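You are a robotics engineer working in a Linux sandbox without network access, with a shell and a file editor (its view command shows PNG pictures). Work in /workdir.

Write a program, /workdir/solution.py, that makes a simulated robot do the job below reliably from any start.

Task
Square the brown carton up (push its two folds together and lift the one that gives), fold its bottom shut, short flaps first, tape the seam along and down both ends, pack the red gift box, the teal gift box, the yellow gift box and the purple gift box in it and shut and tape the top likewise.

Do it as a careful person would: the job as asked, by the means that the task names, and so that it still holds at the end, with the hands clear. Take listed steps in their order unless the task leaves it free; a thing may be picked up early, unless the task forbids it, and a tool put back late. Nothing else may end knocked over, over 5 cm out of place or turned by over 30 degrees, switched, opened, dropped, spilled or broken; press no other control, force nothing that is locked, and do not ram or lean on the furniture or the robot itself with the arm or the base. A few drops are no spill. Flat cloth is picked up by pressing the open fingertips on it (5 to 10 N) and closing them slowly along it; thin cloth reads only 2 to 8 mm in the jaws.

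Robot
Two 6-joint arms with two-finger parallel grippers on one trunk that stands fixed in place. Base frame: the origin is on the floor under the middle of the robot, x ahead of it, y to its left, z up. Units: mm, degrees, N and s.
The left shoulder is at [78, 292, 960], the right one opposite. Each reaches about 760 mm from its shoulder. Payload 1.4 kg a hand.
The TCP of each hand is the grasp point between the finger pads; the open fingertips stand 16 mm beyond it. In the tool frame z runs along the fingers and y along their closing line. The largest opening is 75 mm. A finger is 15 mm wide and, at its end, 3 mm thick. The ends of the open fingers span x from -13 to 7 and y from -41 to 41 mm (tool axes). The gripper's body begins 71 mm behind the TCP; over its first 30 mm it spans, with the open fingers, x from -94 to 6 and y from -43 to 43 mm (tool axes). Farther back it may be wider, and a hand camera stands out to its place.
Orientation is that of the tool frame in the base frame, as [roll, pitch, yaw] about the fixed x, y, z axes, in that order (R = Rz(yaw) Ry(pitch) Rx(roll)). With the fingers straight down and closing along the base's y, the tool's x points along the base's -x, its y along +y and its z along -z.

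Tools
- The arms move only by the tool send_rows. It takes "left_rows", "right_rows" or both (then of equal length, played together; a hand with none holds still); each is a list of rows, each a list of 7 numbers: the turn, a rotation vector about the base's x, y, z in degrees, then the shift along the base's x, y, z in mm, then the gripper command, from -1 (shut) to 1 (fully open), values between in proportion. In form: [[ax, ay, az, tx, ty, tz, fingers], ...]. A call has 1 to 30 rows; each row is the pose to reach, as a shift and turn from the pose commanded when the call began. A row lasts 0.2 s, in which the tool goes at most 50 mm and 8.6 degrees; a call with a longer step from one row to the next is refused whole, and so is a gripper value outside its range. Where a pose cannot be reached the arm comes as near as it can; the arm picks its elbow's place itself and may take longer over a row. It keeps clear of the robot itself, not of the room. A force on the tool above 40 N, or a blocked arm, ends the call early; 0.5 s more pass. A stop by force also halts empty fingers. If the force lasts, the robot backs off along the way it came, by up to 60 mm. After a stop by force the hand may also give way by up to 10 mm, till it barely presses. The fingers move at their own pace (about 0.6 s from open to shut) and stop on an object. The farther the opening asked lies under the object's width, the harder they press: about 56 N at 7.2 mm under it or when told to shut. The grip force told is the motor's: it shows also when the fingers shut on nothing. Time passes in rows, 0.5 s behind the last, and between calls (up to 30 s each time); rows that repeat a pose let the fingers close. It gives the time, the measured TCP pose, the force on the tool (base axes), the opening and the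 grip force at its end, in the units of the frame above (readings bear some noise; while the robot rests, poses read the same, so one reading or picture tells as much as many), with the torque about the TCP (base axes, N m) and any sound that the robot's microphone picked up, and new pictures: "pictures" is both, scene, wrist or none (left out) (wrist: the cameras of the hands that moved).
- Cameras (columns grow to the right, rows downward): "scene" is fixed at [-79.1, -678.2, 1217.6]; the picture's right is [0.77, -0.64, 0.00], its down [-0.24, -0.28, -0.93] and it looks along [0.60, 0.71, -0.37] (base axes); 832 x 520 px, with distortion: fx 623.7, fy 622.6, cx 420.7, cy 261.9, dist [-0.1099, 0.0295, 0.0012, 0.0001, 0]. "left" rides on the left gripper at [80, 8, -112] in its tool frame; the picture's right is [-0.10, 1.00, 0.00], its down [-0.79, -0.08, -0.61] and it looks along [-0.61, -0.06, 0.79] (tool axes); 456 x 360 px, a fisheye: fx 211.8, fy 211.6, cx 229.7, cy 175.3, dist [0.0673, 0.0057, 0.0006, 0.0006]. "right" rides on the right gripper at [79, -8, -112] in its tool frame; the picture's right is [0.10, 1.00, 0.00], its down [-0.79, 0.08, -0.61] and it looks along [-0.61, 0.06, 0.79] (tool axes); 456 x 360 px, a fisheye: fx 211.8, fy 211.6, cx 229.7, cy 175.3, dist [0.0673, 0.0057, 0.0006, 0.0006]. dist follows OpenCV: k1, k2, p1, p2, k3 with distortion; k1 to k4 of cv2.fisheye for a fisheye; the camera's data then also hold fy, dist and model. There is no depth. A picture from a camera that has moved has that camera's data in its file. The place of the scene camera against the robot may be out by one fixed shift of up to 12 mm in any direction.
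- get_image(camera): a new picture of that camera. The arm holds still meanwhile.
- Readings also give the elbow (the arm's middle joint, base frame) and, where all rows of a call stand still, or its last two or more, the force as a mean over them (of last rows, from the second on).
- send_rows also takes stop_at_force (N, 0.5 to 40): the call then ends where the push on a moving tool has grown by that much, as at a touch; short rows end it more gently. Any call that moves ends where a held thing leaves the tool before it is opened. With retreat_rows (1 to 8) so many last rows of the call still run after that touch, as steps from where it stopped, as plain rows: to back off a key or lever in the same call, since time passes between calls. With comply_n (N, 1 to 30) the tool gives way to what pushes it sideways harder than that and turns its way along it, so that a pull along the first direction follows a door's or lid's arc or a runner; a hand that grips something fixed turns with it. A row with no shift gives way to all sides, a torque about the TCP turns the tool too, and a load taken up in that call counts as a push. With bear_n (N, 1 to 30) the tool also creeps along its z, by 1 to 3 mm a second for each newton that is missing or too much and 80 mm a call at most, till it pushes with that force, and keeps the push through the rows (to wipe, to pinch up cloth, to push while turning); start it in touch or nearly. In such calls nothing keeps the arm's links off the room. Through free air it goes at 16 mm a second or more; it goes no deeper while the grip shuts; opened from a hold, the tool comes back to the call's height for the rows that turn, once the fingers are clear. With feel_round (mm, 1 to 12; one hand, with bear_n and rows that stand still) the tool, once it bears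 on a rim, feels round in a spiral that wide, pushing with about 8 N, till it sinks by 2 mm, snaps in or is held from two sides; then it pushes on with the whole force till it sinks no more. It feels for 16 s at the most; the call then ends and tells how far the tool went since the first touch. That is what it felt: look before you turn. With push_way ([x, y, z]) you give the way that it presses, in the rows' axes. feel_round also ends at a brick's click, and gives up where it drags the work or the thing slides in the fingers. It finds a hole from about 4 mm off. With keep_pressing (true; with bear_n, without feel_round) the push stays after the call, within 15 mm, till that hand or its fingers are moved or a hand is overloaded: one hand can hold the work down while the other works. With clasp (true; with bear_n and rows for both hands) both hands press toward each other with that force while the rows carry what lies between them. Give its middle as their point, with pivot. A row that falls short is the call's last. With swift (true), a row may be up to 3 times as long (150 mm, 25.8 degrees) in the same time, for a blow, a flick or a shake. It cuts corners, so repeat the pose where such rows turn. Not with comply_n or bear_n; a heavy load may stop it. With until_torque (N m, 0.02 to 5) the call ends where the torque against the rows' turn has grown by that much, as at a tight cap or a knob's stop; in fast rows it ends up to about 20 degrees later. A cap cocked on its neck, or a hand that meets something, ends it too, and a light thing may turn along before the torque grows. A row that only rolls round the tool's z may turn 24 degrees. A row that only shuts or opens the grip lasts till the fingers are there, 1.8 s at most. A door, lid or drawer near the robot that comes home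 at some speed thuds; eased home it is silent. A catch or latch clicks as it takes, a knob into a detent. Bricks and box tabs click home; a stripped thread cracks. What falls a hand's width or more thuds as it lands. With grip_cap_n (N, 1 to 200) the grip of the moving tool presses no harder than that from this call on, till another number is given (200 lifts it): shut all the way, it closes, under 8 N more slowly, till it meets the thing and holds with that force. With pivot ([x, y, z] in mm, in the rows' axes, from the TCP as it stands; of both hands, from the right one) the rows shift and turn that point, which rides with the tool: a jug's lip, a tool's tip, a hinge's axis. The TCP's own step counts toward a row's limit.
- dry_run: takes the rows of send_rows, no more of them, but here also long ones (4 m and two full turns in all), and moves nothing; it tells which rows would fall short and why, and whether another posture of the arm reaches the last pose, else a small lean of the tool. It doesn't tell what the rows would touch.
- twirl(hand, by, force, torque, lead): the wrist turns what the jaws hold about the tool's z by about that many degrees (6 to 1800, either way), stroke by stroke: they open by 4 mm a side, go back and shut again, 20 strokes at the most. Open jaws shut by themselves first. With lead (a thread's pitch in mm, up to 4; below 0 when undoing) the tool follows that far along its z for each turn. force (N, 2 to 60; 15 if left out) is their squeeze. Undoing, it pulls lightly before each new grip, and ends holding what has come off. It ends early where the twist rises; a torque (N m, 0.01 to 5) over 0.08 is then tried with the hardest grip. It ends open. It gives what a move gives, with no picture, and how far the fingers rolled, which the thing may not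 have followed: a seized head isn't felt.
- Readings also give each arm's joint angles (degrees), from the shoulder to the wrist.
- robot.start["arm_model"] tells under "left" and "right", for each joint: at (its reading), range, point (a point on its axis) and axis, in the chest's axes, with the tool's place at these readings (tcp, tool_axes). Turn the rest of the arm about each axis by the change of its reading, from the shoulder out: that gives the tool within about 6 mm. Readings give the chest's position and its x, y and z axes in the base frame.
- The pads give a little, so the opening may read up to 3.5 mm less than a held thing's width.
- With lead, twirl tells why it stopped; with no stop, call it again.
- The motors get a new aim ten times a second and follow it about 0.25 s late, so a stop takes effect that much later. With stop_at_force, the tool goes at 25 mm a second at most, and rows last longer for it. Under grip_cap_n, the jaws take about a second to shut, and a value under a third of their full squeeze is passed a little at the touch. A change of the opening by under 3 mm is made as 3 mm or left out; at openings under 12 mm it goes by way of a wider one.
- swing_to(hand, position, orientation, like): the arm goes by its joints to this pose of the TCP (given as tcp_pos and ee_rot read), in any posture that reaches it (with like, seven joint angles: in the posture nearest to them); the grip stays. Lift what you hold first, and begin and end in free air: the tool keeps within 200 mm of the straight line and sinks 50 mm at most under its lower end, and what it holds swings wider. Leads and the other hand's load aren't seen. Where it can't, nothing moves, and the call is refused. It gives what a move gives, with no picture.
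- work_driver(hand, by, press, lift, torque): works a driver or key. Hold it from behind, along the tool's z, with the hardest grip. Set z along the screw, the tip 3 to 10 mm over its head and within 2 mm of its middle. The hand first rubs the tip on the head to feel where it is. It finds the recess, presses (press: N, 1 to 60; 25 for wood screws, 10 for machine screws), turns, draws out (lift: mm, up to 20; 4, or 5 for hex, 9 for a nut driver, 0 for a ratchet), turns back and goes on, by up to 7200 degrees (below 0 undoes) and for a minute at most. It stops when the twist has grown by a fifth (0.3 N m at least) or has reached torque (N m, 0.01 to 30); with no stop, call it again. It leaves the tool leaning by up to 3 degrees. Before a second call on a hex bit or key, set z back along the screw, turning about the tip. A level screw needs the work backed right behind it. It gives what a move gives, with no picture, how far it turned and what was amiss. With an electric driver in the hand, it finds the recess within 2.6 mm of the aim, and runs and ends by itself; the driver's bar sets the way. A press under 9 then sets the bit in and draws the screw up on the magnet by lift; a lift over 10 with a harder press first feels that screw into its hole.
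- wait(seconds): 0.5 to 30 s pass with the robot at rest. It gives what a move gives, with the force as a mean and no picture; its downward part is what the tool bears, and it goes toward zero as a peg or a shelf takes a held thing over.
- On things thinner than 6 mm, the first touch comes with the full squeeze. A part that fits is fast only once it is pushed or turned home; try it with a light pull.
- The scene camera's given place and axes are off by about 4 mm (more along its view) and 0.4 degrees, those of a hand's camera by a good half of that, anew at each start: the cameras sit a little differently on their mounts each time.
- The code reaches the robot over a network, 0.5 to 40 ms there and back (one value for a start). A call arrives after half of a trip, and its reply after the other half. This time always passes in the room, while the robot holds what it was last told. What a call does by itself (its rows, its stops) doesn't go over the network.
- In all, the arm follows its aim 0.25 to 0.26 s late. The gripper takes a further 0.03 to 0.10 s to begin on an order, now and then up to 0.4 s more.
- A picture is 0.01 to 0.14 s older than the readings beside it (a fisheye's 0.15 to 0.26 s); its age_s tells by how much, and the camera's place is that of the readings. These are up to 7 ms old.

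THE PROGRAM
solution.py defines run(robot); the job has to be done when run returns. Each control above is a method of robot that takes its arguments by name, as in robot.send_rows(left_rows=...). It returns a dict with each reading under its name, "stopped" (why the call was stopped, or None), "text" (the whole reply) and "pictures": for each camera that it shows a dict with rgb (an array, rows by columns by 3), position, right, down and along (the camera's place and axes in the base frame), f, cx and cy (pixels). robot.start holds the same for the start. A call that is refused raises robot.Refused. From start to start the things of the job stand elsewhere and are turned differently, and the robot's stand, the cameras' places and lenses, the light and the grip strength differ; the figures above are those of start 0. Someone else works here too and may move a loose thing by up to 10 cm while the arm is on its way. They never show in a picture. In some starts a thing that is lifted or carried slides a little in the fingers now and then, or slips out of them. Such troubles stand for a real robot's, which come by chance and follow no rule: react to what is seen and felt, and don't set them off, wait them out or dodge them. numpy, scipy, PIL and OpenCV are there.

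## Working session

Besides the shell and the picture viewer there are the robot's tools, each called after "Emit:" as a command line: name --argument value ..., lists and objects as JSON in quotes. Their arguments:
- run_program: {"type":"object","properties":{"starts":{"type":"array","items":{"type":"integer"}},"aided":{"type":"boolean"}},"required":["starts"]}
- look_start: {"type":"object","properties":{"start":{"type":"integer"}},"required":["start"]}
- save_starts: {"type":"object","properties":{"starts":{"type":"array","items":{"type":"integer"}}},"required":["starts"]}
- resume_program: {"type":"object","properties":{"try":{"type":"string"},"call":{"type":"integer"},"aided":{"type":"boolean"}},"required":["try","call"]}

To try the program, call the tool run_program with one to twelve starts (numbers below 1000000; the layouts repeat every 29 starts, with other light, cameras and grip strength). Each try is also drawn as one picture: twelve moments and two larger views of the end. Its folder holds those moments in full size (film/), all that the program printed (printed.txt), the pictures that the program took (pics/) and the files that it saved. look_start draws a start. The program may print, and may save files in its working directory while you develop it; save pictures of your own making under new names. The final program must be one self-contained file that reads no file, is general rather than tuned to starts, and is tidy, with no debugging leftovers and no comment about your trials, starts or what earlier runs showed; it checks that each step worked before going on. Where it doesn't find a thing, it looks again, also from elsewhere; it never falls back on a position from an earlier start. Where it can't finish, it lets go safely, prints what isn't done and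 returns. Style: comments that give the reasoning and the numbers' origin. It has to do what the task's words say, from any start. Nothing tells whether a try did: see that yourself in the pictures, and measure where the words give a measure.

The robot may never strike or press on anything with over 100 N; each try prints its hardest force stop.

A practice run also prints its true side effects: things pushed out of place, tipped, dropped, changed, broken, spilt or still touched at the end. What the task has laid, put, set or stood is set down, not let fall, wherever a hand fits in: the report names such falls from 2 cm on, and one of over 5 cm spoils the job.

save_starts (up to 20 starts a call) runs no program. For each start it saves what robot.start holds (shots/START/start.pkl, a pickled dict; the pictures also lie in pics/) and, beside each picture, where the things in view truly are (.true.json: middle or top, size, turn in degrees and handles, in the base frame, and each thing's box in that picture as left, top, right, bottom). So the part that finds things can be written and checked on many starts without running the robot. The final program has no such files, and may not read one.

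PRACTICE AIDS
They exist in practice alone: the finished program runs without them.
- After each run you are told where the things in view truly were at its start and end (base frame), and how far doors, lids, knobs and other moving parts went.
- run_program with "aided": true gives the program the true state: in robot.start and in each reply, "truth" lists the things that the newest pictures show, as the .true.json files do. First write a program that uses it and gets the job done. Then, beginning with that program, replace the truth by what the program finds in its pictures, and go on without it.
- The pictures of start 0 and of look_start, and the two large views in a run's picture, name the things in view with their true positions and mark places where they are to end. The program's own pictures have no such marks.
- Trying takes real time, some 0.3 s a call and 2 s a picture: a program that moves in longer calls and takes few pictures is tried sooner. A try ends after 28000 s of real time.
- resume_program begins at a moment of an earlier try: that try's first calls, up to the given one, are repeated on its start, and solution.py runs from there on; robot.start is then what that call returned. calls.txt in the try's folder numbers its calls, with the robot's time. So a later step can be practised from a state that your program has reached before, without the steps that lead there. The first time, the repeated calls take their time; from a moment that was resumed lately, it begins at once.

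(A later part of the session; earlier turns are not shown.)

```bash
cd /workdir; sed -n 1,420p src/f_steps.py
```

```text
# ---------------------------------------------------------------- the job

TRIES = 6

# The right hand while it lifts the fold, in the flat carton's frame: the pad of its outer finger is the ramp.
RAMP_AT = -60  # along the fold: at the wall's near end, away from the gun's roll
RAMP_POINT, RAMP_CLEAR = np.array([0, -37.5, 16]), (250, RAMP_AT - 10, 145)
RAMP_START, RAMP_END = frame((-0.65, 0.2, -1), -Y), frame((-0.68, 0.21, -0.7), np.array([-0.14, -0.98, -0.15]))


def lifting(corner):
    """The ramp's place under the right wall, and the hand's orientation."""
    R = turn(rotvec(RAMP_END @ RAMP_START.T) * np.clip((corner - 15) / 45, 0, 1)) @ RAMP_START
    return np.array([110 + 142 * cosd(corner), RAMP_AT, 142 * sind(corner) - 4 * cosd(corner)]), R


STUCK_SHUT = 4.5  # at a smaller corner angle, no finger fits between the layers
SLIDING = 0.35  # friction of the carton on the table
PIN_AT, AJAR = 18, 34  # the left hand's place along the ledge, and the corner angle of the first lift
FLAT_MIDDLE = np.array([75, 0, 0])
FLAT_RIM = [(u, v, 0) for u in np.linspace(-113, 263, 15) for v in np.linspace(-127, 127, 11) if abs(u - 75) > 180 or abs(v) > 120]

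# Ways to pinch a flap, in its frame (along the hinge, normal, toward the edge).
PINCHES = np.array([frame((sind(a), 0, -cosd(a)), s * X) for a in range(-60, 61, 5) for s in (1, -1)])
PINCH_AT = 57  # from the hinge: the pads lie wholly on the flap

# What the jaws read on a thing, and the force of the grip.
ON_FLAP, ON_HANDLE, ON_GIFT = ((1.5, 15), 25), ((17, 28), 200), ((47, 58), 30)

CREASE = (260, 395)  # N mm that bend a short and a long flap's crease
PUSH_AT = 57  # from a short flap's hinge
RIDGE_TIPS = np.array([(x, y, 16.0) for x in (-8, 7) for y in (-3, 3)])
RIDGES = unit(np.array([(x, y, -20) for x in (-33, 7) for y in (-11, 11)]) - RIDGE_TIPS)
RAMP_REACH = 24
HALF_SHUT = 54  # from 45 degrees on, a long flap keeps the short ones down


def ridge_slopes(R, inward):
    """Slopes of the shut fingers' four long edges, seen along the flap's edge."""
    ridges = RIDGES @ np.swapaxes(R, -1, -2)
    return np.degrees(np.arctan2(ridges[..., 2], ridges @ inward))


def ramp_place(box, sign, u, slope, fold, up):
    """Where the fingertip is while the sloping fingers lie on a long flap's edge."""
    hinge, outward, normal = box.flap(LONG, sign, fold)
    slope = min(slope, 90 - fold)
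    down = RAMP_REACH * (sign * box.N * cosd(slope) - Z * sind(slope))
    return hinge + box.U * u + outward * FLAP + normal * BOARD / 2 + down + Z * up + sign * box.N * 0.6 * min(up, 25)


def gun_grip(lean, side, x):
    """The hand on the gun's handle, in the gun's frame; side 1 has its camera toward the nose."""
    return np.array([x, 33, -6.0]), frame((sind(lean), 0, -cosd(lean)), side * X)


WORKING_GRIP = gun_grip(12, 1, -188)
ON_WALL, ON_TOP = 113.5 + ROLLER, 5.8 + ROLLER  # the roller's middle when it touches the carton


def on_gun(gun, grip):
    origin, axes = gun_frame(gun)
    return Way(origin + axes @ grip[0], axes @ grip[1], point=ZERO)


# The gifts go into the left end, so that the right flap can be bent in past square beside them.
# (u, n, and the way in which the gift is tilted: the fingers thicken upward and must miss the flaps)
SLOTS = [(-76, 40, (0, -14)), (-4, 40, (0, -14)), (-75, -38, (14, 0)), (-1, -38, (0, 0))]
GIFT_GRIP = GIFT[2] - 10  # the TCP over the gift's foot
GIFT_BALLS = np.array([(0, 0, z, 38) for z in (30, 46)], float)
OVER_GIFTS = 95
LEANS, ASLANT = range(-24, 49, 6), (-54, -48, -42, 42, 48, 54)  # about the closing line, toward the camera


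def slot_path(box, slot):
    """Poses of a gift from over the rim down to the floor.

    It enters nearer to the middle, and tilted toward the robot: so high, the hand can't point down."""
    u, n, tilt = slot
    tilt, entry = box.axes @ [*tilt, 0], -18 * box.N
    edge, up = tilt / max(norm(tilt), 1) * GIFT[0] / 2, Z * GIFT[2] / 2
    centre = box.point(u, n, -2 * HALF_HEIGHT[SHORT] + BOARD / 2) + edge + turn(np.cross(Z, tilt)) @ (up - edge)
    inward = box.axes @ [12 * (u < -50), -12 * np.sign(n), 0]
    turns = [turn(np.cross(Z, between(tilt, entry, f))) for f in (1, 0.55, 0.2, 0, 0)]
    return [(centre + height * Z + share * inward - T @ up, T @ box.axes) for T, height, share in zip(turns, (205, 140, 95, 55, 0), (1, 1, 0.3, 0, 0))]


def on_gift(pose, grip, opening=None):
    foot, axes = pose
    return Way(foot + axes[:, 2] * GIFT_GRIP, axes @ grip, opening, point=ZERO)


def gift_grips(arm, poses, blocks, opening=75, leans=LEANS):
    """Ranking of the grips, in the gift's frame, that can follow its poses."""
    stops = [Stop(foot + axes[:, 2] * GIFT_GRIP, axes, blocks) for foot, axes in poses]
    return merged({lean: arm.rank(stops, lambda G: np.full(len(G), abs(lean) / 12), among=yawed(np.arange(4) * 90) @ DOWN @ about(1, -lean),
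                              point=ZERO, opening=opening) for lean in leans})


def apart(p, yaw, q, other_yaw):
    """How much two places differ, with a degree counting as 3 mm."""
    return max(norm(p[:2] - q[:2]), 3 * abs(wrap(yaw - other_yaw)))


def flap_frame(box, sign, u, fold):
    hinge, outward, _ = box.flap(LONG, sign, fold)
    return hinge + box.U * u + outward * PINCH_AT, np.array([box.U, np.cross(outward, box.U), outward]).T


class Job:
    def __init__(self, robot):
        self.arms = Arms(robot)
        self.eyes = Eyes(robot, self.arms)
        self.box = None  # the carton as last seen, or as a step should have left it
        self.maybe = []  # what else may have become of it in that step
        self.berth = None  # where it is to stand
        self.moves = 0  # how often it has been moved back there
        self.strips = 0  # seams taped
        self.tied = False  # whether the tape joins the gun to the carton
        self.filled = {}  # {gift: slot}
        self.carried = {}  # {hand: (name, the place it came from, grip)}
        self.home = None  # where the gun lay before it was touched

    # -------- what comes next

    def to_do(self):
        """The steps that the pictures and the touch don't yet show as done, in their order: [(what, how)]."""
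        box, taped = self.box, self.strips > 0
        braced = taped or min(box.flaps[:2]) > 75  # it can't be sheared any more
        folded = min(box.flaps) > 38  # the long flaps rest at about 50 degrees
        astray = box.upright and self.strips < 2 and self.moves < 3 and apart(box.centre, box.yaw, self.berth.centre, self.berth.yaw) > 30
        gun = self.eyes.places.get("gun")
        steps = [("open the flat carton", self.open_up, taped or box.upright or box.corner > 45),
                 ("stand it on its end", self.stand_up, taped or box.upright),
                 ("square it up", self.pull_square, braced or box.corner > 84 and not astray),
                 ("move it back to its place", self.move_back, not astray),
                 ("fold the bottom's short flaps", self.fold_bottom_short, braced),
                 ("fold the bottom's long flaps", self.fold_long, taped or folded),
                 ("tape the bottom", self.tape, taped),
                 ("tip the carton over", self.tip_over, box.sealed),
                 ("stand it on its bottom", self.stand_up, box.sealed and box.upright),
                 *[(f"pack the {name} gift box", partial(self.pack, name), name in self.filled) for name in GIFTS],
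                 ("fold the top's short flaps", self.fold_top, box.sealed and max(box.flaps[2:]) > 38),
                 ("fold the top's long flaps", self.fold_long, box.sealed and folded),
                 ("tape the top", self.tape, self.strips > 1),
                 ("put the tape gun back", self.return_gun, not self.home or gun and apart(*gun[:2], *self.home[:2]) < 25)]
        return [(what, how) for what, how, done in steps if not done]

    def attempt(self, step):
        self.maybe = []
        try:
            step()
        except Trouble as trouble:
            print("Trouble:", trouble)
            note('TROUBLE', trouble); self.eyes.peek('scene', 'right', 'left')  # DEV
            self.let_go()
        self.look()

    def let_go(self):
        """After trouble: stop pushing, back off, and put back what the hands still carry."""
        for last in False, False, True:
            try:
                return self.come_away()
            except Trouble as trouble:
                print("Trouble:", trouble)
                note('TROUBLE', trouble)  # DEV
                if last:
                    raise

    def come_away(self):
        arms = self.arms
        for h in [h for h in self.carried if arms.lost(h)]:
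            name, place, _ = self.carried.pop(h)
            below = arms.pose(h)[0] + arms.pose(h)[1] @ arms.held[h].centre
            self.eyes.places[name] = self.eyes.ground(place._replace(foot=below))
            self.eyes.missing.add(name)
            arms.held[h] = NOTHING
        arms.relax()
        arms.go({h: Way(*arms.pose(h), point=ZERO) for h in SIDE})
        gripping = [h for h in SIDE if h not in self.carried and arms.opening[h] == 0 and arms.width(h) > 1.5]
        if gripping:
            arms.go({h: arms.way[h]._replace(opening=min(arms.width(h) + 28, 75)) for h in gripping}, dwell=3)
        for h in SIDE:
            arms.back_off(h, self.around() + self.box.blocks(), 20 if self.box.upright else 55)
        if self.tied and self.carried:
            self.tied = False  # it is tried only once
            over = [self.gun(u, ON_TOP + 30, tilt) for u, tilt in ((self.box.local(arms.pose("right")[0])[0], 10), (-60, 40))]
            arms.go({"right": over + [self.gun(-ON_WALL - 10, a, self.far_lean()) for a in (ON_TOP + 10, -50)]})
            self.cut()
        self.tied = False
        arms.rise([box.hull(FLAP + 8) for box in (self.box, *self.maybe)])  # the flaps may stand anyhow
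        for h, (name, place, grip) in list(self.carried.items()):
            self.put_gun() if name == "gun" else self.set_down(h, place, grip)

    def give_up(self):
        """Leaves the gun where it lay and the hands clear, as far as that can be done."""
        for step in self.let_go, self.return_gun, partial(self.travel, **PARK):
            try:
                step()
            except (Trouble, self.arms.robot.Refused) as trouble:
                print("Trouble:", trouble)

    # -------- getting about

    def around(self):
        return ROOM + self.eyes.blocks()

    def travel(self, pace=42, **goals):
        self.arms.travel(goals, self.around() + (self.box.blocks() if self.box.upright else [self.box.hull()]), pace)

    def approach(self, pace=42, **goals):
        """Travel to the carton, and make sure from there that it is where the hands expect it."""
        self.travel(pace, **goals)
        self.eyes.sight(list(goals), self.box)

    def look(self):
        """With both hands out of the way, see where the carton has got to."""
        self.travel(**PARK)
        self.box = self.eyes.look([self.box, *self.maybe])

    def spot(self, length, width, yaw, wish, room=12, overhang=15):
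        """The free place nearest to `wish` for a footprint of this size."""
        x, y = np.meshgrid(np.arange(330, 640, 5.0), np.arange(-330, 20, 5.0))
        centres = np.c_[x.ravel(), y.ravel(), np.full(x.size, TABLE + 4)]
        k = np.linspace(-0.5, 0.5, 9)
        rim = np.array([(a * length, b * width, 0) for a in k for b in k if max(abs(a), abs(b)) == 0.5]) @ yawed(yaw).T
        points = centres[:, None] + rim
        free = floor_room(points, self.eyes.blocks())
        cost = norm(centres[:, :2] - wish) + 5 * shortfall(free, room) + 2 * shortfall(points[..., 0].min(1), self.eyes.edge - overhang)
        note('spot', centres[cost.argmin()], free[cost.argmin()])  # DEV
        return centres[cost.argmin(), :2]

    def work_spot(self, sealed):
        """(x, y, yaw) at which both arms reach round the standing carton, with room for the gun at its left end.

        Sealed, it stands lower: farther out, the gun then clears the robot's plate."""
        x, yaw = (475, -52) if sealed else (450, -50)
        U = yawed(yaw)[:2, 0]
        return *(self.spot(227 + 24, 157, yaw, np.array([x, -145]) - 12 * U, overhang=55) + 12 * U), yaw

    # -------- squaring

    def lie_cost(self, x, y, yaw):
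        """How badly a place suits for squaring, for arrays of places of the flat carton: 0 is good."""
        axes, origin = yawed(yaw), np.stack([x, y, np.full_like(x, TABLE + BOARD)], -1)
        spots = lambda points: origin[:, None] + np.array(points, float) @ np.swapaxes(axes, 1, 2)
        arm = self.arms["right"]
        reach = lambda p, R: arm.inverse(spots([p])[:, 0] - axes @ R @ RAMP_POINT, axes @ R)
        cost = shortfall(reach(*lifting(50))[1], 14) + shortfall(reach(RAMP_CLEAR, RAMP_START)[1], 6)
        cost += shortfall(clearance(arm.body(reach((268, RAMP_AT, 0), RAMP_START)[0], 75)[:, TIPS:], self.around()[1:]), 14)
        cost += shortfall(spots([(0, -125, 0)])[:, 0, 0], 348)  # nearer, the left hand is cramped by the robot's plate
        cost += 3 * shortfall(floor_room(spots(FLAT_RIM + [(280, RAMP_AT + v, 0) for v in (-15, 15)]), self.eyes.blocks()), 8)
        cost += shortfall(clearance(dots(spots([(-110, v, 70) for v in range(-120, 121, 20)])), self.eyes.blocks()), 45) / 8
        return cost + shortfall(spots([(u, -127, 0) for u in (0, 260)])[..., 0].min(1), self.eyes.edge + 5) / 4

    def shift_flat(self):
        """Slide the flat carton to where both hands can work on it; returns False if it lies well enough."""
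        arms, flat = self.arms, self.box
        grid = np.meshgrid(np.arange(440, 561, 10.0), np.arange(-210, -29, 5.0), np.arange(-108, -73, 4.0))
        places = np.vstack([flat.pose()[:3], np.stack(grid, -1).reshape(-1, 3)])
        bad = self.lie_cost(*places.T)
        k = np.argmin(bad + norm((places - places[0]) * [1, 1, 2]) / 8)
        note('lie', bad[0], bad[k], places[k])  # DEV
        if bad[0] < bad[k] + (40 if flat.corner < STUCK_SHUT else 400) or flat.corner > 20:  # pressing on it shuts it again
            return False

        def on_it(points, f, bow):
            """Where these points of the carton are on its way, which bows out to miss the boards."""
            first, last = (np.array([x, y, TABLE + BOARD]) + yawed(yaw) @ FLAT_MIDDLE for x, y, yaw in places[[0, k]])
            return between(first, last, f) + 4 * f * (1 - f) * bow + (points - FLAT_MIDDLE) @ yawed(between(*places[[0, k], 2], f)).T

        bow = min((np.array([x, y, 0]) for x in (-30, 0, 30) for y in range(-60, 61, 15)), key=lambda bow: norm(bow) / 5
                  + shortfall(floor_room(np.array([on_it(FLAT_RIM, f, bow) for f in (0.2, 0.4, 0.6, 0.8)]), self.eyes.blocks()), 6).sum())

        # Two fingertips press on it, far enough apart to turn it: their pads hold better than the table does.
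        tip = lambda h, f: on_it(FLAT_MIDDLE + [SIDE[h] * 145, -70, 2 * BOARD], f, bow)
        chosen, _ = choose_both(**{h: arms[h].rank([Stop(tip(h, f) + z * Z, blocks=self.around()) for f in (0, 0.5, 1) for z in (0, 40)],
                                                   lambda G: angle(G[..., 2], -Z) ** 2 / 10) for h in SIDE})

        def ways(f, up=0, press=0, drag=0.0):
            return {h: Way(tip(h, f) + up * Z, chosen[h], 0, press * (drag * unit(tip(h, f + 0.01) - tip(h, f)) - Z)) for h in SIDE}

        self.approach(**ways(0, 45))
        self.maybe = [Carton.lying(*places[k], FLAT)]
        arms.settle(ways(0, 14))
        arms.go(together([ways(0, press=2), ways(0, press=6)]), pace=6)
        arms.go(together([ways(f, press=6, drag=SLIDING) for f in np.linspace(0, 1, 7)]), pace=8, learn=0.8, free=dict.fromkeys(SIDE, Z), slack=35)
        arms.go(ways(1, press=6, drag=SLIDING), pace=8)
        arms.relax()
        arms.go(together([{h: w._replace(at=arms.at(h)) for h, w in ways(1).items()}, ways(1, 50)]), pace=12)
        self.box = self.maybe[0]
        return True

    def open_up(self):
        """Push the right fold toward the left one and lift it, while the left hand keeps the lower layer down.

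        The lower layer shows only as a ledge of 4 mm. Only a steep finger holds on that, and a steep
        hand is in the rising flaps' way: so the first time the carton is opened only a little, and
        the second time the gap that it has kept lets a slanting finger in."""
        for _ in range(3):
            if not self.shift_flat():
                break
            self.look()
        arms, flat, ajar = self.arms, self.box, self.box.corner > STUCK_SHUT
        U, V = flat.U, -flat.A
        axes, origin = np.array([U, V, Z]).T, flat.wall(LONG, -1)[0] + Z * BOARD / 2
        at = lambda u, v, z: origin + axes @ [u, v, z]
        opened = lambda corner: Carton.lying(*(origin + 4 * V)[:2], flat.yaw, corner)
        swept = lambda c: np.array([(*at(-110 + r * cosd(c), v, r * sind(c)), 4) for r in range(30, 151, 20) for v in range(-120, 121, 30)])
        most = max([c for c in range(90, 121, 2) if clearance(swept(c), self.eyes.blocks()) > 12] + [90]) + 3
        lean, inmost, above, strict, out = (45, -116, 6, 0.06, (-150, 150)) if ajar else (24, -124, 4, 1, (-142, 50))

        def ramp(u, z, force=ZERO):
            return Way(at(u, RAMP_AT, z), axes @ RAMP_START, 75, force, RAMP_POINT)

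        def lift(corner, force=1.5):
            p, R = lifting(corner)
            return Way(at(*p), axes @ R, 75, force * (Z * cosd(corner) - U * sind(corner)), RAMP_POINT)

        def unlike(G):
            slant = np.degrees(np.arctan2(G[..., 2] @ V, -G[..., 2, 2]))
            return strict * ((slant - lean) ** 2 / 4 + 150 * (G[..., 1] @ U) ** 2) + 8 * (G[..., 2] @ U) ** 2

        for widest in range(most, 92, -8) if ajar else [AJAR]:  # as wide as the two hands leave each other room for
            sweep = Block(at(40, 0, 0), axes, (540, 254, 300 * sind(min(widest, 90)) + 7))
            passing = np.concatenate([arms.body("right", arms.solve("right", lift(c))[0], 75) for c in np.linspace(widest / 2, widest, 4)])
            stops = [Stop(at(PIN_AT, v, z), blocks=self.around(), near=[sweep]) for v, z in ((inmost, 0), (-148, 0), (-142, 50), out)]
            R, room = arms["left"].choose(stops, unlike, want=6, other=passing)
            if room > -2:
                break
        note('widest', widest)  # DEV
        if room < -7:
            raise Trouble("the left hand finds no room to hold the lower layer")

        def pin(v, z, force=0):
            return Way(at(PIN_AT, v, z), R, 0, force * (0.2 * V - Z))

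        self.approach(left=pin(-142, 50), right=ramp(272, 60))
        self.maybe = [opened(corner) for corner in (FLAT, 7, 20, 45, 65)]
        arms.settle({"left": pin(-142, 30), "right": ramp(272, 40)})
        if not ajar:  # the upper layer's top tells the fingertip's true height
            top = (110 + PIN_AT) * sind(FLAT) + BOARD
            arms.go({"left": pin(-110, top + 12), "right": ramp(272, 8)}, pace=10, learn=0.8)
            arms.go({"left": pin(-110, top, 3)}, pace=5, dwell=2)
            arms.nudge["left"] = arms.nudge["left"] + Z * (at(0, 0, top) - arms.at("left"))[2]
            note('touch', arms.nudge["left"])  # DEV
            arms.go({"left": [pin(-112, top + 10), pin(-148, top + 8)]}, pace=10)
        arms.go({"left": pin(-148, 5), "right": ramp(272, 8)}, pace=10, learn=0.8)

        # Friction holds the hand off by millimetres, by the way it comes: so it takes a run-up until that ends at the right height.
        for _ in range(4):
            arms.go({"left": [pin(-148, above), pin(-135, above)], "right": [ramp(272, 0, -2 * Z)] * 2}, pace=5, learn=0.8, free={"right": Z})
            if abs(arms.at("left")[2] - origin[2] - above) < 1.5:
                break
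        arms.go({"left": pin(inmost, above)}, pace=4)  # against the upper flap's edge, which pushes the carton a little
        arms.go({"left": [pin(inmost + 3, 0, force) for force in (1, 4, 9)]}, pace=4)
        height = arms.at("left")[2] - origin[2]
        note('ledge', height)  # DEV
        if not ajar and not -2 < height < 5:  # the table is 3.5 mm lower, the upper layer 8 mm higher
            raise Trouble("the left fingertip has missed the lower layer")

        arms.go({"right": ramp(252, 0, -1.5 * Z - 4 * U)}, pace=4)
        arms.go({"right": [lift(c) for c in np.linspace(0, AJAR, 4)]}, pace=8, learn=0.8, slack=30)
        if ajar:
            arms.go({"right": [lift(c) for c in np.linspace(AJAR, widest, 10)]}, pace=12)
            arms.wait(9)  # a crease keeps more of its bend when it is held
            self.eyes.peek()  # DEV
            arms.go({"right": [lift(c, 0) for c in np.linspace(widest, 45, 7)]})
            away = [lift(45, 0), ramp(0, 0)._replace(at=at(*RAMP_CLEAR))]
        else:
            arms.go({"right": lift(AJAR)}, dwell=25)
            self.eyes.peek()  # DEV
            arms.go({"right": [lift(c, 0) for c in np.linspace(AJAR, 3, 4)]}, pace=12)
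            away = [ramp(274, 10), ramp(274, 60)]
        arms.relax()
        arms.go({"left": [pin(inmost, 2), pin(-146, 8), pin(*out)], "right": away[:1] + away})
        self.box = opened(0.58 * widest if ajar else 12)

    def stand_up(self):
        """Pinch the upper flap of the lying carton and turn it onto its far end, at the work place.

        The hand cannot lie level so near the robot: it comes down at the pitch `first`, and turns
        less than the carton does. The flap's crease takes up the difference."""
        arms, box = self.arms, self.box
        goal = self.berth = Carton.standing(*self.work_spot(box.sealed), box.corner, box.sealed)
        depth, half = goal.centre[2] - TABLE, box.centre[2] - TABLE
        steepest, free = 76, 66  # from `free` on, the carton stands on its far edge and drops onto its end

        def held(t, u, first):
            f = min(t / free, 1)
            U, ahead, _ = yawed(between(box.yaw, goal.yaw, ease(f))).T
            edge = between(box.centre - box.A * depth - Z * half, goal.centre - goal.N * half - Z * depth, ease(f))
            lift = 10 * np.sqrt(abs(np.sin(np.pi * f))) - 3 * (t > free)
            centre = edge + turn(-U * t) @ (Z * half - ahead * depth) + Z * lift
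            return flap_frame(box.but(centre=centre, U=U, A=turn(-U * t) @ -ahead), 1, u, t - between(first, steepest, f))

        def around_edge(u, first):
            """Where the open jaws have the flap, which is still level, between them."""
            p, F = held(0, u, first)
            return flap_frame(box, 1, u, 0)[0] + (FLAP - PINCH_AT) * (box.A - F[:, 2]) + 17 * np.tan(np.radians(first)) * unit(Z - F[:, 2] * F[2, 2])

        options = []
        for u, first in ((u, first) for u in (-50, -25, 0, 25) for first in (18, 26, 35)):
            frames = [held(t, u, first) for t in (0, 20, 40, 60, 75, 90)]
            stops = [Stop(p, F @ frames[0][1].T, self.around()) for p, F in frames]
            stops += [Stop(around_edge(u, first) + d * frames[0][1][:, 2], np.eye(3), self.around() + box.blocks((1, LONG, 1))) for d in (0, 50)]
            stops += [stops[5]._replace(at=stops[5].at + z * Z, blocks=goal.blocks((1, LONG, 1))) for z in (0, 50)]
            best = arms["right"].rank(stops, lambda G: (G[..., 2] @ box.U) ** 2 * 6, among=frames[0][1] @ PINCHES, point=ZERO, opening=46)
            balance = u + 75 * cosd(box.corner)  # how far the pinch is from above the carton's middle
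            options.append((best.cost[0] + abs(balance) / 15 + first / 8, best.room[0], u, first, frames[0][1].T @ best.R[0]))
        cost, room, u, first, grip = min(options, key=lambda o: o[0])
        note('stand', cost, room, u, first, grip.round(2).tolist())  # DEV
        if room < -3:
            raise Trouble("no way to turn the carton up")

        def way(t):
            p, F = held(t, u, first)
            return Way(p, F @ grip, point=ZERO)

        inside = way(0)._replace(at=around_edge(u, first), opening=46)
```

```bash
cd /workdir; sed -n 420,720p src/f_steps.py
```

```text
        inside = way(0)._replace(at=around_edge(u, first), opening=46)
        before = inside._replace(at=inside.at - 50 * inside.R[:, 2])
        self.approach(right=before._replace(at=before.at + 15 * Z))
        arms.settle({"right": before})
        arms.go({"right": inside}, pace=10, learn=0.5)
        self.eyes.peek()  # DEV
        self.maybe = [box, goal]
        arms.grip({"right": way(0)}, *ON_FLAP)
        self.eyes.peek()  # DEV
        for start, end in ((0, 30), (30, free), (free, 90)):
            arms.go({"right": [way(t) for t in np.linspace(start, end, 6)[1:]]}, pace=14)
            self.eyes.peek()  # DEV
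        done = way(90)._replace(at=between(way(90).at, flap_frame(goal, 1, u, 0)[0], 0.6), opening=44)
        arms.go({"right": done}, dwell=3)
        arms.relax()
        arms.go({"right": done._replace(at=done.at + 55 * Z)})
        self.box = goal

    def pull_square(self):
        """Pinch both long flaps and pull the corners past square, since the creases spring back."""
        arms, box = self.arms, self.box
        goal = self.berth.but(corner=90)
        widest = 135 if box.corner < 85 else 100  # 135 is as far as the creases go; square already, it is only moved
        state = lambda f, corner: box.but(centre=between(box.centre, goal.centre, f), U=yawed(between(box.yaw, goal.yaw, f))[:, 0], corner=corner)

        def ranking(h, u):
            sign, stops = -SIDE[h], []
            for b, up, opening in ((box, 0, 36), (box, 48, 36), (state(1, widest), 0, 4), (goal, 0, 30), (goal, 45, 30)):
                p, F = flap_frame(b, sign, u, 0)
                stops.append(Stop(p + up * Z, b.axes @ box.axes.T, self.around() + b.blocks((1, LONG, sign)), [b.panel(LONG, sign, 0)], opening))
            return arms[h].rank(stops, lambda G: (G[..., 2] @ box.U) ** 2 * 4 + (70 - abs(u)) / 15, flap_frame(box, sign, u, 0)[1] @ PINCHES, ZERO, want=10)

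        chosen, along = choose_both(**{h: merged({s * u: ranking(h, s * u) for u in (40, 55, 70)}) for h, s in SIDE.items()})

        def ways(b, up=0, opening=None, pull=0):
            frames = {h: flap_frame(b, -SIDE[h], along[h], 0) for h in SIDE}
            line = unit(frames["right"][0] - frames["left"][0])
            return {h: Way(p + up * Z, b.axes @ box.axes.T @ chosen[h], opening, SIDE[h] * pull * line, ZERO) for h, (p, _) in frames.items()}

        self.approach(**ways(box, 48, 40))
        arms.settle(ways(box, 44))
        arms.go(ways(box), pace=10, learn=0.5)
        self.maybe = [box, goal]
        arms.grip(ways(box), *ON_FLAP)
        self.eyes.peek()  # DEV
        corners = np.linspace(box.corner, widest, 9)
        arms.go(together([ways(state(min(k / 4, 1), c), pull=min(k, 3)) for k, c in enumerate(corners)]), pace=12)
        self.eyes.peek()  # DEV
        arms.go(ways(state(1, widest), pull=6))
        arms.wait(10)
        self.eyes.peek()  # DEV
        arms.go(together([ways(state(1, c)) for c in np.linspace(widest, 90, 5)]), pace=15, learn=0.7)
        arms.go(ways(goal))
        self.eyes.peek()  # DEV
        arms.go(ways(goal, opening=30), dwell=3)
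        arms.relax()
        arms.go(ways(goal, 48))
        self.box = goal

    # -------- folding

    def fold_short(self, folds):
        """Push both short flaps in with the fingertips, to {hand: angle}; returns a function for the ways.

        Pushed from both ends at once, the light carton stays where it is. Without a bottom it would
        fold flat between two points, so the left hand is open and holds its wall's direction."""
        arms, box = self.arms, self.box
        opening = {"left": 0 if box.sealed else 66, "right": 0}
        among = {"left": ORIENTATIONS if box.sealed else np.array([frame(box.U * cosd(p) - Z * sind(p), -Z) for p in range(36, 70, 2)]), "right": ORIENTATIONS}
        # (n, the hand's first tilt); on the top, the left finger keeps out of the far flap's way
        variants = {"left": [(-36, 0), (-26, 0)] if box.sealed else [(0, 0)], "right": [(n, tilt) for n in (-12, 0) for tilt in (0, 14, 28)]}

        def place(h, variant, share, out):
            """The left hand steepens as its flap dips; the right one, which starts at the end of its reach, rights itself."""
            n, tilt = variants[h][int(variant)]
            hinge, outward, normal = box.flap(SHORT, SIDE[h], share * folds[h])
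            T = turn(box.N * max(share * folds[h] - 100, 0) / 2 if h == "left" else box.U * tilt * (1 - share))
            return hinge + PUSH_AT * outward + out * normal + n * box.N, T, normal

        def ranking(h, variant):
            s, stops = SIDE[h], []
            for share, out in ((0, 36), (0.3, 4), (0.55, 30), (0.7, 4), (1.02, 4)):
                stops.append(Stop(*place(h, variant, share, out)[:2], self.around() + box.blocks((1, SHORT, -1), (1, SHORT, 1)), [box.panel(SHORT, s, share * folds[h])]))
            if box.sealed and h == "left":
                stops[-1].blocks.extend(box.panel(LONG, 1, fold) for fold in range(10, 100, 10))
            slant = -Z - s * box.U * (1.1 if h == "left" else 0.3)
            return arms[h].rank(stops, lambda G: angle(G[..., 2], slant) ** 2 / 200 + np.abs(variants[h][variant]).sum() / 8,
                                among[h], opening=opening[h], keep=500, want=14)

        chosen, variant = choose_both(**{h: merged({k: ranking(h, k) for k in range(len(variants[h]))}) for h in SIDE})

        def ways(share, out=4, effort=dict.fromkeys(SIDE, 0)):
            places = {h: place(h, variant[h], share, out) for h in SIDE}
            return {h: Way(p, T @ chosen[h], opening[h], -normal * effort[h] * min(share * 8, 1)) for h, (p, T, normal) in places.items()}

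        def reached(h):
            hinge, outward, normal = box.flap(SHORT, SIDE[h], 70)
            return (74 + heading((arms.at(h) - hinge) @ np.array([outward, -normal]).T)) / folds[h]

        # The aim is never far ahead of the flaps: else the tips would slide down to the hinges.
        self.approach(**ways(0, 36))
        self.maybe = [box.but(flaps=(left, right, 0, 0)) for left in (0, 50) for right in (0, 50)]
        arms.go(ways(0, 24), learn=0.8)
        aim, done, effort = 0, 0, dict.fromkeys(SIDE, CREASE[SHORT] / PUSH_AT)
        while done < 0.975:
            last, aim = aim, min(max(done + 0.18, aim), 1)
            arms.go(together([ways(f, effort=effort) for f in np.linspace(last, aim, 3)]), pace=11, learn=0.6,
                    free={h: place(h, variant[h], aim, 0)[2] for h in SIDE}, slack=22)
            effort = {h: effort[h] + np.clip(0.1 * folds[h] * (aim - reached(h)), -1, 1.5) for h in SIDE}
            done = min(map(reached, SIDE))
            note('short', aim, [reached(h) * folds[h] for h in SIDE], list(effort.values()))  # DEV
            self.eyes.peek()  # DEV
            if max(effort.values()) > 13:
                raise Trouble("a short flap is stuck")
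        arms.wait(9)  # a crease keeps more of its bend when it is held
        return ways

    def leave_short(self, ways, *hands):
        self.arms.relax(*hands)
        self.arms.go({h: [ways(share, out)[h] for share, out in ((0.8, 4), (0.6, 10), (0.45, 36))] for h in hands})

    def ramps(self, beside=None):
        """Chooses how the hands lie on the long flaps' edges, the right one on the far flap; returns a function for their ways.

        The sloping fingers push a flap in and down at once, so that the carton doesn't slide."""
        arms, box = self.arms, self.box

        # (near flap, far flap, height over their edges); on the top, the far flap goes first
        folds = (0, 10, 20, 30, 42, HALF_SHUT)
        moments = [(0, f, 0) for f in folds[:-1]] + [(f, HALF_SHUT, 0) for f in folds] if box.sealed else [(f, f, 0) for f in folds]
        moments += [(72, 72, 0), (90, 90, 0), (0, 0, 45)]

        def ranking(h, u):
            sign, stops = SIDE[h], []
            for near, far, up in moments:
                own, other = (far, near)[::sign]
                opposite = [box.panel(LONG, -sign, max(other - late, 0)) for late in (0, 10) if other < 90]
                stops.append(Stop(ramp_place(box, sign, u, 42, own, up), np.eye(3), self.around() + opposite, [box.panel(LONG, sign, own), box.hull()]))
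            return arms[h].rank(stops, lambda G: (ridge_slopes(G, -sign * box.N).min(-1) - 42) ** 2 / 20 + 30 * shortfall(-sign * G[..., 2] @ box.U, 0.3) + abs(u) / 5
                                + 30 * shortfall(sign * G[..., 0] @ box.U, 0.1), want=16, other=beside if h == "right" else None)

        chosen, along = choose_both(**{h: merged({s * u: ranking(h, s * u) for u in (10, 26)}) for h, s in SIDE.items()})

        def ways(hands, fold, up=0, effort=1.0):
            result = {}
            for h in hands:
                sign, slopes = SIDE[h], ridge_slopes(chosen[h], -SIDE[h] * box.N)
                tilt = np.interp(fold, (0, 45, 65, 90), (slopes.min() - 6, 30, 20, 0))
                lever = np.interp(fold, (80 - slopes.min(), 90 - slopes.min()), (FLAP, FLAP - RAMP_REACH))
                force = (-sign * box.N * sind(tilt) - Z * cosd(tilt)) * CREASE[LONG] / lever / sind(tilt + fold)
                result[h] = Way(ramp_place(box, sign, along[h], slopes.min(), fold, up), chosen[h], 0, effort * force, RIDGE_TIPS[slopes.argmin()])
            return result

        return ways

    def start_long(self, ways, *hands):
        arms = self.arms
        self.approach(**ways(hands, 0, 45, 0))
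        self.maybe += [self.box.but(flaps=(90, 90, near, far)) for near in (0, 50) for far in (0, 50)]
        arms.go(ways(hands, 0, 25, 0), learn=0.8)
        arms.go(ways(hands, 0, 12, 0), learn=0.8)
        arms.go(ways(hands, 0, 0, 0.7), pace=9)
        self.bend_long(ways, hands, (0, 15, 32, HALF_SHUT))

    def bend_long(self, ways, hands, folds):
        for first, last in zip(folds, folds[1:]):
            self.arms.go(together([ways(hands, f) for f in np.linspace(first, last, 3)[1:]]), pace=9, learn=0.4, slack=26)
            self.eyes.peek()  # DEV

    def finish_long(self, ways):
        """Pressed flat for a while, the long flaps spring back only half way."""
        arms = self.arms
        self.bend_long(ways, SIDE, (HALF_SHUT, 72, 92))
        arms.go(ways(SIDE, 92, effort=1.2), dwell=20)
        self.eyes.peek()  # DEV
        arms.relax()
        arms.go(together([ways(SIDE, f, effort=0.2) for f in (90, 70, 45)] + [ways(SIDE, 35, 45, 0)]))
        self.box = self.box.but(flaps=(90, 90, 50, 50))

    def fold_bottom_short(self):
        """Bent in by 145 degrees, the short flaps spring back to level."""
        self.leave_short(self.fold_short({"left": 145, "right": 145}), *SIDE)
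        self.box = self.box.but(flaps=(90, 90, 0, 0))

    def fold_long(self):
        ramps = self.ramps()
        self.start_long(ramps, *SIDE)
        self.finish_long(ramps)

    def fold_top(self):
        """The gifts stop the left flap just past level, so the left hand holds it until the far flap is over it."""
        short = self.fold_short({"left": 97, "right": 145})
        self.leave_short(short, "right")
        self.box = self.box.but(flaps=(90, 90, 0, 0))
        self.maybe += [self.box.but(flaps=(58, 90, 0, 0))]
        ramps = self.ramps(beside=self.arms.body("left"))
        self.start_long(ramps, "right")
        self.arms.go(ramps(["right"], HALF_SHUT, effort=0.65))  # enough to hold it there: more, and it would creep on
        self.leave_short(short, "left")
        self.box = self.box.but(flaps=(90, 90, 0, HALF_SHUT))
        self.start_long(ramps, "left")
        self.finish_long(ramps)

    # -------- taping

    def grip_gun(self, grip):
        """Returns the gun's place."""
        arms, way = self.arms, on_gun(self.eyes.places["gun"], grip)
        self.travel(right=way._replace(at=way.at + 75 * Z, opening=52), left=ASIDE["left"])
        way = on_gun(self.eyes.close_look("right", "gun", self.box), grip)
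        arms.settle({"right": way._replace(at=way.at + 45 * Z)})
        place = self.eyes.close_look("right", "gun", self.box)
        way, self.home = on_gun(place, grip), self.home or place
        arms.settle({"right": way}, pace=12)
        arms.grip({"right": way}, *ON_HANDLE)
        return place

    def leave_gun(self, place, grip):
        arms, way = self.arms, on_gun(place, grip)
        arms.held["right"], self.eyes.places["gun"] = NOTHING, place
        self.carried.pop("right", None)
        arms.go({"right": way._replace(at=way.at - 3 * Z)}, pace=4)
        arms.go({"right": way._replace(opening=52)}, dwell=3)
        arms.relax()
        arms.go({"right": way._replace(at=way.at + 70 * Z)})

    def slide_gun(self, goal):
        """Slide and turn the lying gun on its board."""
        arms = self.arms
        path = lambda start: [Place(between(start.foot, goal.foot, f), between(start.yaw, goal.yaw, f)) for f in np.linspace(0, 1, 7)]
        grip = max([gun_grip(lean, -1, -226) for lean in range(0, 33, 8)],
                   key=lambda grip: min(12, *(self.gun_margin(p, grip) for p in path(self.eyes.places["gun"]))))
        arms.go({"right": [on_gun(p, grip)._replace(force=2.5 * Z) for p in path(self.grip_gun(grip))]}, pace=9)
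        self.leave_gun(goal, grip)

    def return_gun(self):
        if self.home and "gun" in self.eyes.places:
            self.slide_gun(self.home)

    def gun_margin(self, place, grip=WORKING_GRIP):
        """How far from its limits the arm is, on the gun and over it."""
        way = on_gun(place, grip)
        return min(self.arms.solve("right", way._replace(at=way.at + z * Z))[1] for z in (0, 75))

    def gun_station(self):
        """Where the gun must lie for the working grip, which the last joint can't turn to as the gun is found."""
        gun = self.home or self.eyes.places["gun"]
        options = [(back, Place(gun.foot - back * yawed(gun.yaw)[:, 0], yaw)) for back in range(0, 141, 20) for yaw in range(10, 81, 3)]
        return min(options, key=lambda o: shortfall(self.gun_margin(o[1]), 9) + o[0] / 20 + o[1].yaw / 10)[1]

    def take_gun(self):
        arms, (p, R) = self.arms, WORKING_GRIP
        if self.gun_margin(self.eyes.places["gun"]) < 3:
            self.slide_gun(self.gun_station())
            self.look()
        place = self.grip_gun(WORKING_GRIP)
        arms.held["right"] = Held(arms.width("right"), np.c_[(GUN_BALLS[:, :3] - p) @ R, GUN_BALLS[:, 3]], (GUN_CENTRE - p) @ R, GUN_WEIGHT)
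        self.carried["right"] = "gun", self.eyes.places.pop("gun"), WORKING_GRIP
        way = on_gun(place, WORKING_GRIP)
        arms.go({"right": [way._replace(at=way.at + z * Z) for z in (15, 75)]}, pace=10)

    def put_gun(self):
        arms, (_, place, grip) = self.arms, self.carried["right"]
        way = on_gun(place, grip)
        self.travel(pace=26, right=way._replace(at=way.at + 75 * Z))
        arms.go({"right": way._replace(at=way.at + 25 * Z)}, learn=0.8)
        arms.go({"right": way._replace(at=way.at + 8 * Z)}, pace=8, learn=0.8)
        arms.go({"right": way}, pace=4)
        self.leave_gun(place, grip)

    def gun(self, u, a, tilt, force=ZERO):
        """The gun with its roller on the seam's line, its handle leaning by `tilt` to the left."""
        U, (grip_at, grip) = self.box.U, WORKING_GRIP
        axes = np.array([U * sind(tilt) - Z * cosd(tilt), Z * sind(tilt) + U * cosd(tilt), -self.box.N]).T
        return Way(self.box.point(u, 0, a), axes @ grip, None, force, -grip_at @ grip)

    def far_lean(self):
        """The gun's tilt on the left wall: under 45 degrees the blade cuts, and too far over the hand meets the robot's plate."""
        room = lambda tilt: clearance(self.arms.body("right", self.arms.solve("right", self.gun(-ON_WALL - 5, -52, tilt))[0]), ROOM)
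        return max([tilt for tilt in range(52, 63, 2) if room(tilt) > 0] + [52])

    def follow(self, sign):
        """The roller on an end wall shows how far the carton has slid."""
        slid = self.box.local(self.arms.at("right"))[0] - sign * ON_WALL
        note('slid', slid)  # DEV
        self.box = self.box.but(centre=self.box.centre + self.box.U * slid)

    def tape_on(self):
        """Roll the gun up the right wall and along the seam; returns the sounds of both."""
        arms, U, gun = self.arms, self.box.U, self.gun

        # The left hand's two fingertips hold the two long flaps down, and the carton against the
        # roller. The steeper the hand, the harder it can press and the better its pads grip.
        def hold(a, opening, force=ZERO, pitch=None):
            return Way(self.box.point(-50, 0, a), frame(U * cosd(pitch or steepest) - Z * sind(pitch or steepest), -U), opening, force)

        steepest = max([p for p in range(40, 86, 3) if all(arms.solve("left", hold(a, 0, pitch=p))[1] > 9 for a in (0, 75))] + [40])
        note('holder', steepest)  # DEV
        self.travel(pace=26, right=gun(ON_WALL + 40, -20, -3))
        self.approach(left=hold(75, 75))
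        self.maybe = [self.box, self.box.but(flaps=(90,) * 4)]
```

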